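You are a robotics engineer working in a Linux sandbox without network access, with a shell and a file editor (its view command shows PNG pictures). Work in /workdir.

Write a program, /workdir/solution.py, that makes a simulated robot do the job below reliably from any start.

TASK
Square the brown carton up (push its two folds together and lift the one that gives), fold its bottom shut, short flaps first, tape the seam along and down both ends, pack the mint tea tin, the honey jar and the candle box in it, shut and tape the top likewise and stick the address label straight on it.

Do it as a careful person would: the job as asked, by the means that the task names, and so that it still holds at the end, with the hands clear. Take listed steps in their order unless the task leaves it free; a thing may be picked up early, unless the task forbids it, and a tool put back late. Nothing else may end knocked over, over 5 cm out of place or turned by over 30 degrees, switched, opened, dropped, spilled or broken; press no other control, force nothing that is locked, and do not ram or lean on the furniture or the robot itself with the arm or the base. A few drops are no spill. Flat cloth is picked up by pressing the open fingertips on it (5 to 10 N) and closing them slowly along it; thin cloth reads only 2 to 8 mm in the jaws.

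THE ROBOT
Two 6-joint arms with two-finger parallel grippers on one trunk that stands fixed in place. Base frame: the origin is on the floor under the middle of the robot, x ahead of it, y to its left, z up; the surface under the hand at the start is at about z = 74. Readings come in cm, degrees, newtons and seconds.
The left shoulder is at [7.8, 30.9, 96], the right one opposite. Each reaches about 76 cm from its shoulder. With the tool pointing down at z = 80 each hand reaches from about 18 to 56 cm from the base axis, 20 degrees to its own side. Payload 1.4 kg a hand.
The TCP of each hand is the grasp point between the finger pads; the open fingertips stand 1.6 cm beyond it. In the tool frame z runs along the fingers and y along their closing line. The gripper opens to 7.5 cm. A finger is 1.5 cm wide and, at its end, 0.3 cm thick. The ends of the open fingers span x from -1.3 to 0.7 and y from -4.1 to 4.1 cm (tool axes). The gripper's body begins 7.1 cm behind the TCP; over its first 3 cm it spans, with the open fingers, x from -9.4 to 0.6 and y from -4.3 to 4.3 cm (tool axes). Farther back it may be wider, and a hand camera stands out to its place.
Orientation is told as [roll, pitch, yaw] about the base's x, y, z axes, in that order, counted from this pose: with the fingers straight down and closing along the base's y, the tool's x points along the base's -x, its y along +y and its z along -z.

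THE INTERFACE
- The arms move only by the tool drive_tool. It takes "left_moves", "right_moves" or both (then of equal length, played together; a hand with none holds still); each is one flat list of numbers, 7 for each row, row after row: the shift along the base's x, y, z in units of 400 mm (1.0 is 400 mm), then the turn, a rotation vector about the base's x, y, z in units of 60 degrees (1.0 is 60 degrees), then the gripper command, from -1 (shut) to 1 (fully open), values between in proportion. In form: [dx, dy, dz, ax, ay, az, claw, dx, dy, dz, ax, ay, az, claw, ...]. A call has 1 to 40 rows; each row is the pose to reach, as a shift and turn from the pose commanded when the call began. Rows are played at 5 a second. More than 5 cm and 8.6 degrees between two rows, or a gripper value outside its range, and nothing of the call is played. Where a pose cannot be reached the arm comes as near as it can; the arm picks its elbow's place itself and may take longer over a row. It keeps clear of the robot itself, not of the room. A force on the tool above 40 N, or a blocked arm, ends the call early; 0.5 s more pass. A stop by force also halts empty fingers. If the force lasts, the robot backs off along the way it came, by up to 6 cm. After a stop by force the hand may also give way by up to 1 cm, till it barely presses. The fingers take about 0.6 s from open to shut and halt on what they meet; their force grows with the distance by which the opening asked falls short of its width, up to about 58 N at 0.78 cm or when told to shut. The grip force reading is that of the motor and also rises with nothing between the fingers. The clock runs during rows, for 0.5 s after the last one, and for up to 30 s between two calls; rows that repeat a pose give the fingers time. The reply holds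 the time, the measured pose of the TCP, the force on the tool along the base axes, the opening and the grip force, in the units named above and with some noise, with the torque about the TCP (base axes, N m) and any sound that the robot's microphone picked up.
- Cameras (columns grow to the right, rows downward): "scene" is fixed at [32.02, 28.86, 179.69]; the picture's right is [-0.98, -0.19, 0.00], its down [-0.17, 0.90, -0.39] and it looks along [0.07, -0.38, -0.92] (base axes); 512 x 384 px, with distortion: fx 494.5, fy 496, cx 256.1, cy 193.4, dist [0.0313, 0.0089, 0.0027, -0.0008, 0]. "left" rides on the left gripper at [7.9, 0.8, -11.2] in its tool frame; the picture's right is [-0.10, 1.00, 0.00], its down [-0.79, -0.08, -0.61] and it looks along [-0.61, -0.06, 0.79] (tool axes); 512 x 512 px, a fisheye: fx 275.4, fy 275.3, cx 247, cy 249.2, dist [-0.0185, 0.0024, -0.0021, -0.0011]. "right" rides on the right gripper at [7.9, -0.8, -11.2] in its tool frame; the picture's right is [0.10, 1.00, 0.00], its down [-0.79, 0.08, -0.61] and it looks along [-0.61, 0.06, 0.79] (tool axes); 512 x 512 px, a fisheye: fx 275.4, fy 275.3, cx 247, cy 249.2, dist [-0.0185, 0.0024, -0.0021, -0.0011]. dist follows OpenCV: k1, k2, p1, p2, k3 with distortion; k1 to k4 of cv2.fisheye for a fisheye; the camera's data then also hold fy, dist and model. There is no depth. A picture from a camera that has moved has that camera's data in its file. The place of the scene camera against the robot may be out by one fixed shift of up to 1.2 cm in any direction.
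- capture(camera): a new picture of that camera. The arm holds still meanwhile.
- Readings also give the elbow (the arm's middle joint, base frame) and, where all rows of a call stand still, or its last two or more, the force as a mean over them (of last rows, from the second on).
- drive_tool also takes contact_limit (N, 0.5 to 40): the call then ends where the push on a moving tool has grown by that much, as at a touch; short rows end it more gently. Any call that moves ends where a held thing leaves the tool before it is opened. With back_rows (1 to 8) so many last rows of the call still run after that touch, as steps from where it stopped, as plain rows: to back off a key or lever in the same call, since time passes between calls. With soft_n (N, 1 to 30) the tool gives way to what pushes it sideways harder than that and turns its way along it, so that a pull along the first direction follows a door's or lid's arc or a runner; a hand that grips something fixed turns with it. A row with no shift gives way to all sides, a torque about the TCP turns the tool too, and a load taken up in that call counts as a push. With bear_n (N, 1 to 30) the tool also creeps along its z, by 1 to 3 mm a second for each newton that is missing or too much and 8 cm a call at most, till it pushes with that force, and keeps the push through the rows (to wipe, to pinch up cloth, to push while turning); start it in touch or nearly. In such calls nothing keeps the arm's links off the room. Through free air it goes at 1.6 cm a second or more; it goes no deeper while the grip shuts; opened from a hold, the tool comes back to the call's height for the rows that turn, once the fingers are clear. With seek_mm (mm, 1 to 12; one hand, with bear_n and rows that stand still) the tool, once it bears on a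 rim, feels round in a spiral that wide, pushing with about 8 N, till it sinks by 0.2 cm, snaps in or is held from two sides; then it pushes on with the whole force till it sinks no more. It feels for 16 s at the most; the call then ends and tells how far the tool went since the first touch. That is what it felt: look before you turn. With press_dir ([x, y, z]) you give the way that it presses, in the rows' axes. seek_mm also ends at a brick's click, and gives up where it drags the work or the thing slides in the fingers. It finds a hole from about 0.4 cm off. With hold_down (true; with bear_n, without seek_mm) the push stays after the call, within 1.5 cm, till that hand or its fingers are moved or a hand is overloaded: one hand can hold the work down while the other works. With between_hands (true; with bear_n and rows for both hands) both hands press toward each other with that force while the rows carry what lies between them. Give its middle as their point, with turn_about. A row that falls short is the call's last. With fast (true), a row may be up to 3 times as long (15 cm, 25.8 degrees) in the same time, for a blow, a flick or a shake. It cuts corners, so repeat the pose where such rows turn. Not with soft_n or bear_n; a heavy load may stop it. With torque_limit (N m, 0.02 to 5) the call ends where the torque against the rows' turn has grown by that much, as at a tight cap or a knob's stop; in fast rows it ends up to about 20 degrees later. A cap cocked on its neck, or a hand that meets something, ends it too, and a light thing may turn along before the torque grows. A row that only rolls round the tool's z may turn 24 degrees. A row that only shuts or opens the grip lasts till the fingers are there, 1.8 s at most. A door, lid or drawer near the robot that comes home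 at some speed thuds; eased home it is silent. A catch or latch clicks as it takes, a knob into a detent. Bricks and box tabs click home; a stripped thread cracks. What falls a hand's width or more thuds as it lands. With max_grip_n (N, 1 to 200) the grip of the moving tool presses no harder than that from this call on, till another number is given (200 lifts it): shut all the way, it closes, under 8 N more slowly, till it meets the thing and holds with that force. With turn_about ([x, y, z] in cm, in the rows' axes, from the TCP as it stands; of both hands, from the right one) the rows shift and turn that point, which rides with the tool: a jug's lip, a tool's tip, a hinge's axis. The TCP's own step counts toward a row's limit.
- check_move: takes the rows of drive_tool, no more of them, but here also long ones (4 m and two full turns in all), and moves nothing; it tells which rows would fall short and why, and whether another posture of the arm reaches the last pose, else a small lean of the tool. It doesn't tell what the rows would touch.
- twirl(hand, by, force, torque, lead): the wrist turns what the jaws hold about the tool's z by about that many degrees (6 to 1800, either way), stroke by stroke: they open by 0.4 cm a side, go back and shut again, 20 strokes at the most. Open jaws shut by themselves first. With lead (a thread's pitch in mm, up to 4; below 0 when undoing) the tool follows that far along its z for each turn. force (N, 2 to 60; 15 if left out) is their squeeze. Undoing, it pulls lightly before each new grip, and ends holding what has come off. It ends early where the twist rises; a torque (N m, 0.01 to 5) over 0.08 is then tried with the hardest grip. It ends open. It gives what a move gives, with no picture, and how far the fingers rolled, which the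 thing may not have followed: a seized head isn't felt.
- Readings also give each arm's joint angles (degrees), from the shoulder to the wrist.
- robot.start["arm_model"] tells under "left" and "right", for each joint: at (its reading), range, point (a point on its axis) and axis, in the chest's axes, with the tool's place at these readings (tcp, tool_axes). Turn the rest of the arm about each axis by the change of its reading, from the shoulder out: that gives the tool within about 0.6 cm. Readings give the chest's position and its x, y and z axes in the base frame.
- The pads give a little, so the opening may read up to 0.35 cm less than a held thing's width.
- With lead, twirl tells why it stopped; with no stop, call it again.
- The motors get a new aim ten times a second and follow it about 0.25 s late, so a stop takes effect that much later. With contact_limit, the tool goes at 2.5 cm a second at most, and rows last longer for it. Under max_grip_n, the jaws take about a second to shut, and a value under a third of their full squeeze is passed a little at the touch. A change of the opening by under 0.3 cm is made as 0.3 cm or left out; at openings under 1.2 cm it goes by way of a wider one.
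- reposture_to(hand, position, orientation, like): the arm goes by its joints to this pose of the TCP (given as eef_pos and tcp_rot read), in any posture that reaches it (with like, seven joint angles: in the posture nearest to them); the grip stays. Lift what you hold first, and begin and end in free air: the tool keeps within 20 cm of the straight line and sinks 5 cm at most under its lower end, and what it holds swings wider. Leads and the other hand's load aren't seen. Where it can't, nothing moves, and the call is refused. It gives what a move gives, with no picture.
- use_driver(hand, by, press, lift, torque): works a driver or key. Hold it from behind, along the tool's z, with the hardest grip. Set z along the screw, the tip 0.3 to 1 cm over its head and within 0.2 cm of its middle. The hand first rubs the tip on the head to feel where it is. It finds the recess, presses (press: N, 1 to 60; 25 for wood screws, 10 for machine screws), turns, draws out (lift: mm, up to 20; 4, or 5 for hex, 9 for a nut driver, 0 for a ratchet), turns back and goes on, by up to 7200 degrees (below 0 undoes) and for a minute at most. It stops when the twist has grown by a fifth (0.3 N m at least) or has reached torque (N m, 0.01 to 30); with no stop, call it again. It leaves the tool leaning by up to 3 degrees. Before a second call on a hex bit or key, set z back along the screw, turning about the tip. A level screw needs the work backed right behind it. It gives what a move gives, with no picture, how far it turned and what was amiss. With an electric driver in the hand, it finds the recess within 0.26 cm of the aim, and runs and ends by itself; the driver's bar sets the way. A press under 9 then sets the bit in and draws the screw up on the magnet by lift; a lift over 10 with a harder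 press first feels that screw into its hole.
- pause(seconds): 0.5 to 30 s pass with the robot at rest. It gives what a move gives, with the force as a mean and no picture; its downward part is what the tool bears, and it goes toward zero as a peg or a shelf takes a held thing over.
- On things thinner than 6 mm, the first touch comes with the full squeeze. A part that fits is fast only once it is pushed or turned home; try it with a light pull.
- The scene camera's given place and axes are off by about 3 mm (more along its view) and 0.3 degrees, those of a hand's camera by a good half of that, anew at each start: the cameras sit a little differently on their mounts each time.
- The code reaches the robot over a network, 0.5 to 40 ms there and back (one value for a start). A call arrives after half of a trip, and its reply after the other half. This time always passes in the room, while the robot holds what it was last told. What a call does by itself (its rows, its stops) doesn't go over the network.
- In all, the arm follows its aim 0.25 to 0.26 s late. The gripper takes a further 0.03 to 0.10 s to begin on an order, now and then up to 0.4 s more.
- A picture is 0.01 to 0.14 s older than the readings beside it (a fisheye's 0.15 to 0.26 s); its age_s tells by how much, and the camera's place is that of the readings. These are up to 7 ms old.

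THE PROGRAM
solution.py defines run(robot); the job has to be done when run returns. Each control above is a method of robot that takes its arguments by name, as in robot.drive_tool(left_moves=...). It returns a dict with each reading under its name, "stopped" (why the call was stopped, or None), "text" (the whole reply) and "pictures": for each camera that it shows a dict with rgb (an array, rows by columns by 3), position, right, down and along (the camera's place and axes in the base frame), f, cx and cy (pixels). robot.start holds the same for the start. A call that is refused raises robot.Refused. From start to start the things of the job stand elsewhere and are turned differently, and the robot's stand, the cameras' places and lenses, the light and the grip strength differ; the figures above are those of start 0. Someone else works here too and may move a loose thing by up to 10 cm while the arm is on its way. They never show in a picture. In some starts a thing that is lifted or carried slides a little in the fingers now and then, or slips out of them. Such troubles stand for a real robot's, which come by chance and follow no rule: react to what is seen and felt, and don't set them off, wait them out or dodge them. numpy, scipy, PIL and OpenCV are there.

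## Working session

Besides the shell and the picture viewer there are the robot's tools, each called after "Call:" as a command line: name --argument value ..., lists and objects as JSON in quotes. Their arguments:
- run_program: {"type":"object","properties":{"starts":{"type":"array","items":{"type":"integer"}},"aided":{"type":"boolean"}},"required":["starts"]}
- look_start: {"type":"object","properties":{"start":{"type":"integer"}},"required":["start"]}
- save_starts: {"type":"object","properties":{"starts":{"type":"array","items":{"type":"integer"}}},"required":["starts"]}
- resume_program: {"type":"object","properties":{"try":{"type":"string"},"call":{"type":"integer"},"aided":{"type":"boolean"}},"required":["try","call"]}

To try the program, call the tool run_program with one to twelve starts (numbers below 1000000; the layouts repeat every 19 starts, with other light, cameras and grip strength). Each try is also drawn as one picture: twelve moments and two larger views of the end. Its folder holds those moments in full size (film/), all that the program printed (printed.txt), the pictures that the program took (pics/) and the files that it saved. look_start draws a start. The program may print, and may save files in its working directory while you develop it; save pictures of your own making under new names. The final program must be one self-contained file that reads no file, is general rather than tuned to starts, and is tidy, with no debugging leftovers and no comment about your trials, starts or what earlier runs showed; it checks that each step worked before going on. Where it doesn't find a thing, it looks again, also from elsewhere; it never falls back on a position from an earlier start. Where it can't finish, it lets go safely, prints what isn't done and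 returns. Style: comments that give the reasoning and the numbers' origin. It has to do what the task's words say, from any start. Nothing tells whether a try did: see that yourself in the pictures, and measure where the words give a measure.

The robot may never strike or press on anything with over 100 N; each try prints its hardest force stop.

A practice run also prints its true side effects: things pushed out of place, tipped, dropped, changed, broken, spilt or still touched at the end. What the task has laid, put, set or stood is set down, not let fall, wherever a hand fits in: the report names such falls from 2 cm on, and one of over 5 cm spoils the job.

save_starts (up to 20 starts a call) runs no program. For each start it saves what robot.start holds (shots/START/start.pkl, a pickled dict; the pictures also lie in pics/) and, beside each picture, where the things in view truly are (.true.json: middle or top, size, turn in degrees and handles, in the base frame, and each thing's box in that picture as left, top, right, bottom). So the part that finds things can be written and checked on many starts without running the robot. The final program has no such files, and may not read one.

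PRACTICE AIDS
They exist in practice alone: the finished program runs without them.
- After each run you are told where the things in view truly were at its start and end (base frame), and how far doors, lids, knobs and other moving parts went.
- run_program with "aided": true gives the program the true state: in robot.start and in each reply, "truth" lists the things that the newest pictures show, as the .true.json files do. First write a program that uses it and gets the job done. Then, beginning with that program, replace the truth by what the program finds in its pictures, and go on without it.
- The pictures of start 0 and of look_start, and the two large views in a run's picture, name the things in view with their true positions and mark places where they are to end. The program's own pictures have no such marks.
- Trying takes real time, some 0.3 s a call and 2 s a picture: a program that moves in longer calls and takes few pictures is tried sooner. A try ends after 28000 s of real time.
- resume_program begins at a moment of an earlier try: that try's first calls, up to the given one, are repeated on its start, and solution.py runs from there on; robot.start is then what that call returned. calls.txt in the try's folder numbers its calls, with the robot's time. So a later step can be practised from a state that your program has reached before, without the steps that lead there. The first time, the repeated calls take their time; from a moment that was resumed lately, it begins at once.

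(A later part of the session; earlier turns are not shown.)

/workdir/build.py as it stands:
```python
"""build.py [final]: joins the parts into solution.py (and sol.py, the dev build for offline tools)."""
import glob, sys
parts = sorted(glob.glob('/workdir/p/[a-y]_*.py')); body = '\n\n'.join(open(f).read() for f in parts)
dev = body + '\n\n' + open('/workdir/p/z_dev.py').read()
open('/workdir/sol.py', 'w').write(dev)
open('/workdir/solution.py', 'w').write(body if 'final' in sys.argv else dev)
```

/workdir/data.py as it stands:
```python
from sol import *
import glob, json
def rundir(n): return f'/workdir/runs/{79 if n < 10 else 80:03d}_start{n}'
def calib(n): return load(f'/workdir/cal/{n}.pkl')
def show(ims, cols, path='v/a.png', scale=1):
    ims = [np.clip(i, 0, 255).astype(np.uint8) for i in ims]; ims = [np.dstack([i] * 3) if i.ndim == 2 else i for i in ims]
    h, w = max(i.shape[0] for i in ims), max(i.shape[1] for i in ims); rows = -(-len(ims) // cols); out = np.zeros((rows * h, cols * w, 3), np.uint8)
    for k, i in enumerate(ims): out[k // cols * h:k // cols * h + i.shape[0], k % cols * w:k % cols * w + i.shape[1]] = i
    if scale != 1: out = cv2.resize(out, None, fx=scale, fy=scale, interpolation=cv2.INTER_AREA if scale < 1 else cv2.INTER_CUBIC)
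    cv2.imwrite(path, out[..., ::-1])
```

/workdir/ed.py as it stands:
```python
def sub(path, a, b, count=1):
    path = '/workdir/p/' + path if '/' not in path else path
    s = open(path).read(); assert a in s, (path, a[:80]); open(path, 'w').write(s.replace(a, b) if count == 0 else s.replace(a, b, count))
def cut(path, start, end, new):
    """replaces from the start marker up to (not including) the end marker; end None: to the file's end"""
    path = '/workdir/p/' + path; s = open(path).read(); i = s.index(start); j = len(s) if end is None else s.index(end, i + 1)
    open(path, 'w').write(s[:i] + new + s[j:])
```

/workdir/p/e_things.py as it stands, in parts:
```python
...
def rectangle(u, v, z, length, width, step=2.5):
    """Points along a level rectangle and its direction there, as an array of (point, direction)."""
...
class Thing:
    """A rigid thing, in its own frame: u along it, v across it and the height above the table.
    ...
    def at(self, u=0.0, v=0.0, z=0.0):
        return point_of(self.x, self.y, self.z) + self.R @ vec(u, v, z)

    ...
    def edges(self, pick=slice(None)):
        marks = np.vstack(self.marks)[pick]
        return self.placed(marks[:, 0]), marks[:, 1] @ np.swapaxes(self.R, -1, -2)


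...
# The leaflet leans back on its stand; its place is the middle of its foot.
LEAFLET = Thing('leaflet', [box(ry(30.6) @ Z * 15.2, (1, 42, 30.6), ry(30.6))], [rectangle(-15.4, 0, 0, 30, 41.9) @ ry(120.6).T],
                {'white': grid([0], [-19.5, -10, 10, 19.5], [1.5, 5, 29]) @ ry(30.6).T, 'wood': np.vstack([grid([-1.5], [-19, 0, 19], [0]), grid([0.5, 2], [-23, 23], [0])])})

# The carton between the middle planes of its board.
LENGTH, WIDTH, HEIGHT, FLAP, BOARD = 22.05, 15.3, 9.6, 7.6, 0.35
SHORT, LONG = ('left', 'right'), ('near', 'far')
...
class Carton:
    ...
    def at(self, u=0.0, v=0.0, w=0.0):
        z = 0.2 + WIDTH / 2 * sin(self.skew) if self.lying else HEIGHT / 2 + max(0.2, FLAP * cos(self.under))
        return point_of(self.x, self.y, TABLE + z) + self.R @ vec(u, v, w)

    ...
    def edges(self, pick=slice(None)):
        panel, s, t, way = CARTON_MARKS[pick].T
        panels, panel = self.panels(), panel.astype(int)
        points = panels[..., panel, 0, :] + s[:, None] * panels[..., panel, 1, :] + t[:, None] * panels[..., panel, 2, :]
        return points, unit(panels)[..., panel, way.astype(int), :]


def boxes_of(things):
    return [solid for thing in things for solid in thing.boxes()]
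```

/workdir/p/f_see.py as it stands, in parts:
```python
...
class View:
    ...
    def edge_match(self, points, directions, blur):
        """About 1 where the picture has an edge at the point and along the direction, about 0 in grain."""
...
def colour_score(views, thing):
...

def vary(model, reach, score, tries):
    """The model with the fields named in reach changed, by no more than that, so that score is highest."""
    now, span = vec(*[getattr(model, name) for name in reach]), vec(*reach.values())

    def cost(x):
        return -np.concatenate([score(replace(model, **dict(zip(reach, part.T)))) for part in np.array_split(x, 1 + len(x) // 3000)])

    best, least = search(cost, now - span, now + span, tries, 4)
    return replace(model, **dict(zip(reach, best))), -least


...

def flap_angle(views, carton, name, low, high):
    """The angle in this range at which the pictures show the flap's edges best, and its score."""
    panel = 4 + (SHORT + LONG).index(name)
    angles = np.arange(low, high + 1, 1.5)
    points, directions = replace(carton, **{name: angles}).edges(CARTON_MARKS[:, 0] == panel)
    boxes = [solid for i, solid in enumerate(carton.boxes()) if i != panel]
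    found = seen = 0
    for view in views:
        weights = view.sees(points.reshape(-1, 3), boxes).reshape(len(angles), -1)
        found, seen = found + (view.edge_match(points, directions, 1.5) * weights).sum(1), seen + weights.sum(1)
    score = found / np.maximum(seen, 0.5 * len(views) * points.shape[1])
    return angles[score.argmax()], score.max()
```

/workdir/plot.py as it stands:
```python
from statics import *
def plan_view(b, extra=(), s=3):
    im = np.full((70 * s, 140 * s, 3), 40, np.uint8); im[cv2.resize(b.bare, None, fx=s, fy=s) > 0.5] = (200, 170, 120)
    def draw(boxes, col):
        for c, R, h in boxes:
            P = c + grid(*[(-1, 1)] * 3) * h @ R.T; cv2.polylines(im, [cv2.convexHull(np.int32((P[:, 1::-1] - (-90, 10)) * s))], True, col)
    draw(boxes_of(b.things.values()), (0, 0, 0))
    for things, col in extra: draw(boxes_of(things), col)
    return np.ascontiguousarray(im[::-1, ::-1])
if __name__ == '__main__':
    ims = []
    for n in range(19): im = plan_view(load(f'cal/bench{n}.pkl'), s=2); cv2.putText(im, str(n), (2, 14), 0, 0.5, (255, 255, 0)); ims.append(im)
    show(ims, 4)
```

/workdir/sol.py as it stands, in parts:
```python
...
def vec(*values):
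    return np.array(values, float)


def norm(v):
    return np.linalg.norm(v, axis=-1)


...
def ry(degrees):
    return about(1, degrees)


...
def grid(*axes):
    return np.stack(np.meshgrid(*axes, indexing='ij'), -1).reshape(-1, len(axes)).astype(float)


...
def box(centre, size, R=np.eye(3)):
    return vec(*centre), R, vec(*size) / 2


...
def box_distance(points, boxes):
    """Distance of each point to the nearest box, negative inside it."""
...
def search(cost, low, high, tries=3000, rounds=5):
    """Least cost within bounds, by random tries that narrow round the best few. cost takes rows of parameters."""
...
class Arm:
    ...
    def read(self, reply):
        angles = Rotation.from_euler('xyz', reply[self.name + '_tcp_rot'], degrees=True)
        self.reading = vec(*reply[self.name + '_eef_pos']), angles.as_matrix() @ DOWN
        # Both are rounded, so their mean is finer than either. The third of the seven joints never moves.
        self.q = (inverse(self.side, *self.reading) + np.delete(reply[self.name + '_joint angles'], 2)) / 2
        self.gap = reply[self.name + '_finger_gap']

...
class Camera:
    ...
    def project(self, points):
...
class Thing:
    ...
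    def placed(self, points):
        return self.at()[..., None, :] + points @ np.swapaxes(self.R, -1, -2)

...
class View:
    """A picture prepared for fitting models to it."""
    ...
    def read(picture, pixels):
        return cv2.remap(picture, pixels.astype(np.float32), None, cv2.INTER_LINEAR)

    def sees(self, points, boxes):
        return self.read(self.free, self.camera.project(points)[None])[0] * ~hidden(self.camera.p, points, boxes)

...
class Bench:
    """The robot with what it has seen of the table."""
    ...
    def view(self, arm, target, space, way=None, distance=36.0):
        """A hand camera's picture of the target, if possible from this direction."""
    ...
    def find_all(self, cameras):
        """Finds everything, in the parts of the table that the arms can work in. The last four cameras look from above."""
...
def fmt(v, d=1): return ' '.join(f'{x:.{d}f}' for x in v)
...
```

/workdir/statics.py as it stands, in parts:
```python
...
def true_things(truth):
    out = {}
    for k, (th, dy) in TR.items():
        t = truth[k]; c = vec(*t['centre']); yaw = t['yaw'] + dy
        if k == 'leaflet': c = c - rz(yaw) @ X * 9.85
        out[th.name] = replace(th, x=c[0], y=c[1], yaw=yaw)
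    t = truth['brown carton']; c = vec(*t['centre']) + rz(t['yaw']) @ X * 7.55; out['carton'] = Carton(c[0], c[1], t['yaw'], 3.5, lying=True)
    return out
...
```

View /workdir/v/a.png

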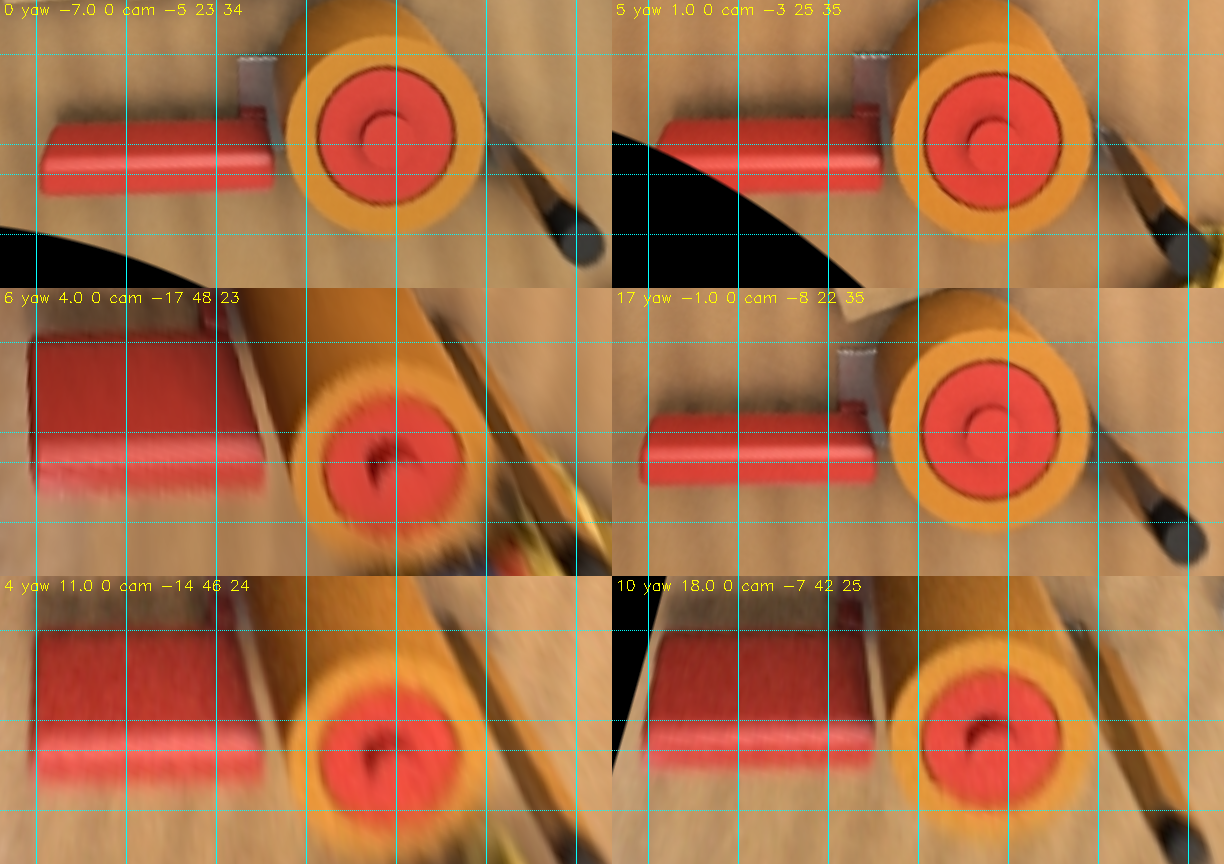

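```bash
cd /workdir && cat > t.py <<'EOF'
from statics import *
import sol
_v = sol.vary
def vary2(model, reach, score, tries):
    m, s = _v(model, reach, score, tries)
    if reach.get('x', 0) > 10 and model.name in ('leaflet', 'carton'):
        t = T[model.name]; t = replace(t, x=t.x + g[0], y=t.y + g[1]); m2, s2 = _v(t, dict(x=1, y=1, yaw=1.5), score, 200)
        print(n, model.name, tries, 'found', fmt([m.x - t.x, m.y - t.y, m.yaw - t.yaw]), '%.3f' % s, 'true %.3f' % s2)
    return m, s
sol.vary = vary2
for n, g in ((5, (.3, .8)), (7, (-.9, -.2)), (10, (0, 0)), (12, (0, .5)), (17, (0, .1)), (18, (-.4, .3))):
    rig, P, truth, cams = calib(n); b = Bench(rig); T = true_things(truth)
    try: b.find_all(cams)
    except Trouble as e: print('   !!', e)
    views = [View(c, rig) for c in cams]; t = replace(T['leaflet'], x=T['leaflet'].x + g[0], y=T['leaflet'].y + g[1])
    for k, p in t.spots.items():
        A = np.vstack([v.read(v.tint, v.camera.project(t.placed(p))[None])[0][v.sees(t.placed(p), []) > 0.9] for v in views]); print('     ', k, fmt(np.median(A, 0), 2), '+-', fmt(np.subtract(*np.percentile(A, [84, 16], 0)) / 2, 2))
EOF
python3 t.py
```

```text
5 leaflet 4000 found 1.2 -11.3 12.5 0.585 true 0.575
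5 carton 24000 found -0.3 0.2 -1.2 0.506 true 0.513
      white 0.22 -0.16 -0.24 +- 0.27 0.05 0.05
      wood -0.06 -0.01 -0.07 +- 0.20 0.11 0.16
7 leaflet 4000 found 2.5 -6.8 12.0 0.563 true 0.560
7 carton 24000 found -0.1 0.4 -1.8 0.387 true 0.416
      white 0.20 -0.15 -0.21 +- 0.27 0.04 0.05
      wood -0.03 -0.01 -0.04 +- 0.18 0.11 0.16
10 leaflet 4000 found 0.9 9.7 -16.1 0.573 true 0.589
10 carton 24000 found -0.2 0.0 -0.6 0.542 true 0.554
      white 0.20 -0.14 -0.23 +- 0.30 0.06 0.06
      wood -0.01 0.01 -0.01 +- 0.13 0.03 0.08
12 leaflet 4000 found 6.4 9.5 -27.7 0.594 true 0.645
   !! the leaflet is not to be seen
      white 0.20 -0.16 -0.23 +- 0.30 0.07 0.08
      wood -0.04 -0.00 -0.03 +- 0.12 0.03 0.07
17 leaflet 4000 found -0.9 0.9 -0.6 0.648 true 0.650
17 carton 24000 found -8.3 -2.6 0.0 0.498 true 0.521
      white 0.25 -0.15 -0.21 +- 0.24 0.03 0.04
      wood -0.01 0.01 -0.01 +- 0.17 0.03 0.07
18 leaflet 4000 found 5.5 14.7 -17.9 0.584 true 0.577
18 carton 24000 found 0.2 0.2 -1.2 0.502 true 0.510
      white 0.20 -0.15 -0.23 +- 0.28 0.05 0.05
      wood -0.03 0.00 -0.04 +- 0.12 0.05 0.08
```

```bash
cd /workdir && python3 - <<'EOF'
from ed import *
cut('e_things.py', "LEAFLET = Thing", "\n# The carton between", """LEAFLET = Thing('leaflet', [box(ry(30.6) @ Z * 15.2, (1, 42, 30.6), ry(30.6))], [rectangle(-15.4, 0, 0, 30, 41.9) @ ry(120.6).T], {})
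""")
cut('f_see.py', "def vary(", "def flap_angle", '''def edge_score(views, model, boxes, blur, samples):
    """A function that tells for an array of models how well the edges are found that are in sight as this one stands.

    A score of 0.5 means that most of them are.
    """
    seen = np.array([view.sees(model.edges()[0], boxes + model.boxes()) > 0.9 for view in views])
    pick = np.random.default_rng(0).permutation(np.flatnonzero(seen.any(0)))[:samples]
    seen = seen[:, pick]

    def score(models):
        points, directions = np.broadcast_arrays(*models.edges(pick))
        found = [view.edge_match(points[:, own], directions[:, own], blur).sum(1) for view, own in zip(views, seen) if own.any()]
        return sum(found, np.zeros(len(points))) / max(seen.sum(), 12)

    return score


def vary(model, reach, score, tries):
    """The model with the fields named in reach changed, by no more than that, so that its score is highest."""
    now, span = vec(*[getattr(model, name) for name in reach]), vec(*reach.values())
    best, least = search(lambda x: -score(replace(model, **dict(zip(reach, x.T)))), now - span, now + span, tries, 3)
    return replace(model, **dict(zip(reach, best))), -least


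def locate(views, model, far, turn, others=(), **more):
    """Finds a thing within far cm and turn degrees of where the model has it; more: other fields to fit, and by how much.

    Returns the fitted model and its score.
    """
    boxes, guesses = boxes_of(others), [model]
    radius = norm((model.edges()[0] - model.at())[:, :2]).max()
    if far > 2:
        steps, turns = np.arange(-far, far, 1.3), np.linspace(-turn, turn, 1 + 2 * round(turn * radius / 90))
        places = grid(model.x + steps, model.y + steps, model.yaw + turns)
        by_edges, scores = edge_score(views, model, boxes, 5, 50), []
        for part in np.array_split(places, 1 + len(places) // 3000):
            models = replace(model, x=part[:, 0], y=part[:, 1], yaw=part[:, 2])
            # A thing does not stand in another one: the tin's lid is as golden as the jar's.
            scores.append((colour_score(views, models) if model.spots else by_edges(models)) - (box_distance(models.at(0, 0, 4), boxes) < 1))
        scores, guesses = np.concatenate(scores), []
        # Creases and print look much like edges, so the best few places all get a closer look.
        for _ in range(2 if model.spots else 5):
            x, y, yaw = places[scores.argmax()]
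            guesses.append(replace(model, x=x, y=y, yaw=yaw))
            scores[norm(places[:, :2] - (x, y)) < 3] = -9
    reach, fits = dict(x=2, y=2, yaw=min(turn, 200 / radius), **more), []
    for guess in guesses:
        points = guess.edges()[0]
        near = sorted(views, key=lambda view: -view.sees(points, boxes).mean() / norm(view.camera.p - guess.at()))[:6]
        by_edges = edge_score(near, guess, boxes, 3.5, 70)
        guess = vary(guess, reach, lambda models: by_edges(models) + colour_score(near, models) / 2, 700)[0]
        guess, score = vary(guess, {name: span * 0.3 for name, span in reach.items()}, edge_score(near, guess, boxes, 2, 120), 150)
        fits.append((score + colour_score(near, replace(guess, x=vec(guess.x))), guess, near))
    _, model, near = max(fits, key=lambda fit: fit[0])
    return vary(model, {name: span * 0.12 for name, span in reach.items()}, edge_score(near, model, boxes, 1, 400), 100)


''')
EOF
python3 build.py; export OMP_NUM_THREADS=1; (python3 statics.py 0 1 2 3 4 5 6 7 8 9 > a.txt 2>&1 & python3 statics.py 10 11 12 13 14 15 16 17 18 > b.txt 2>&1; wait); cat a.txt b.txt | python3 -c "
import sys,re
for l in sys.stdin:
    bad=[p for p in l.split('|')[1:] if max(abs(float(x)) for x in p.split()[1:3])>0.55 or abs(float(p.split()[3]))>2 or float(p.split()[4][1:-1])<0.45]
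    print(l.split('|')[0].strip(), len(l.split('|'))-1, *bad)"; python3 plot.py
```

```text
0 7s 0.8 0.6 8
1 6s -0.3 -0.3 8
2 6s -0.3 0.0 8  tap 0.6 -0.3 1.7 (0.65) 
3 7s -0.3 -0.5 8  tra -0.4 0.6 -3.5 (0.63)

4 6s -0.1 -0.7 8
5 6s 0.3 0.8 8  tra 4.4 -0.8 -4.3 (0.45)

6 6s 0.0 -0.0 8  tra -0.3 -1.2 0.3 (0.64)

7 6s -1.0 -0.1 8  tra -0.4 0.7 -0.1 (0.94)

8 6s 0.1 -0.0 8
9 6s 0.2 -0.1 8  tra -0.1 0.6 -0.2 (0.83)

10 6s 0.0 -0.0 8
11 6s 0.0 0.6 8  tra 0.3 0.6 -0.2 (0.79)

12 6s 0.0 0.6 8
13 6s -0.1 -0.2 8
14 6s -0.4 0.3 8
15 6s -0.6 -1.0 8
16 6s -0.2 -0.1 8
17 6s -0.1 0.1 8
18 6s -0.4 0.3 8  car 0.5 0.1 -0.2 (0.44) 
```

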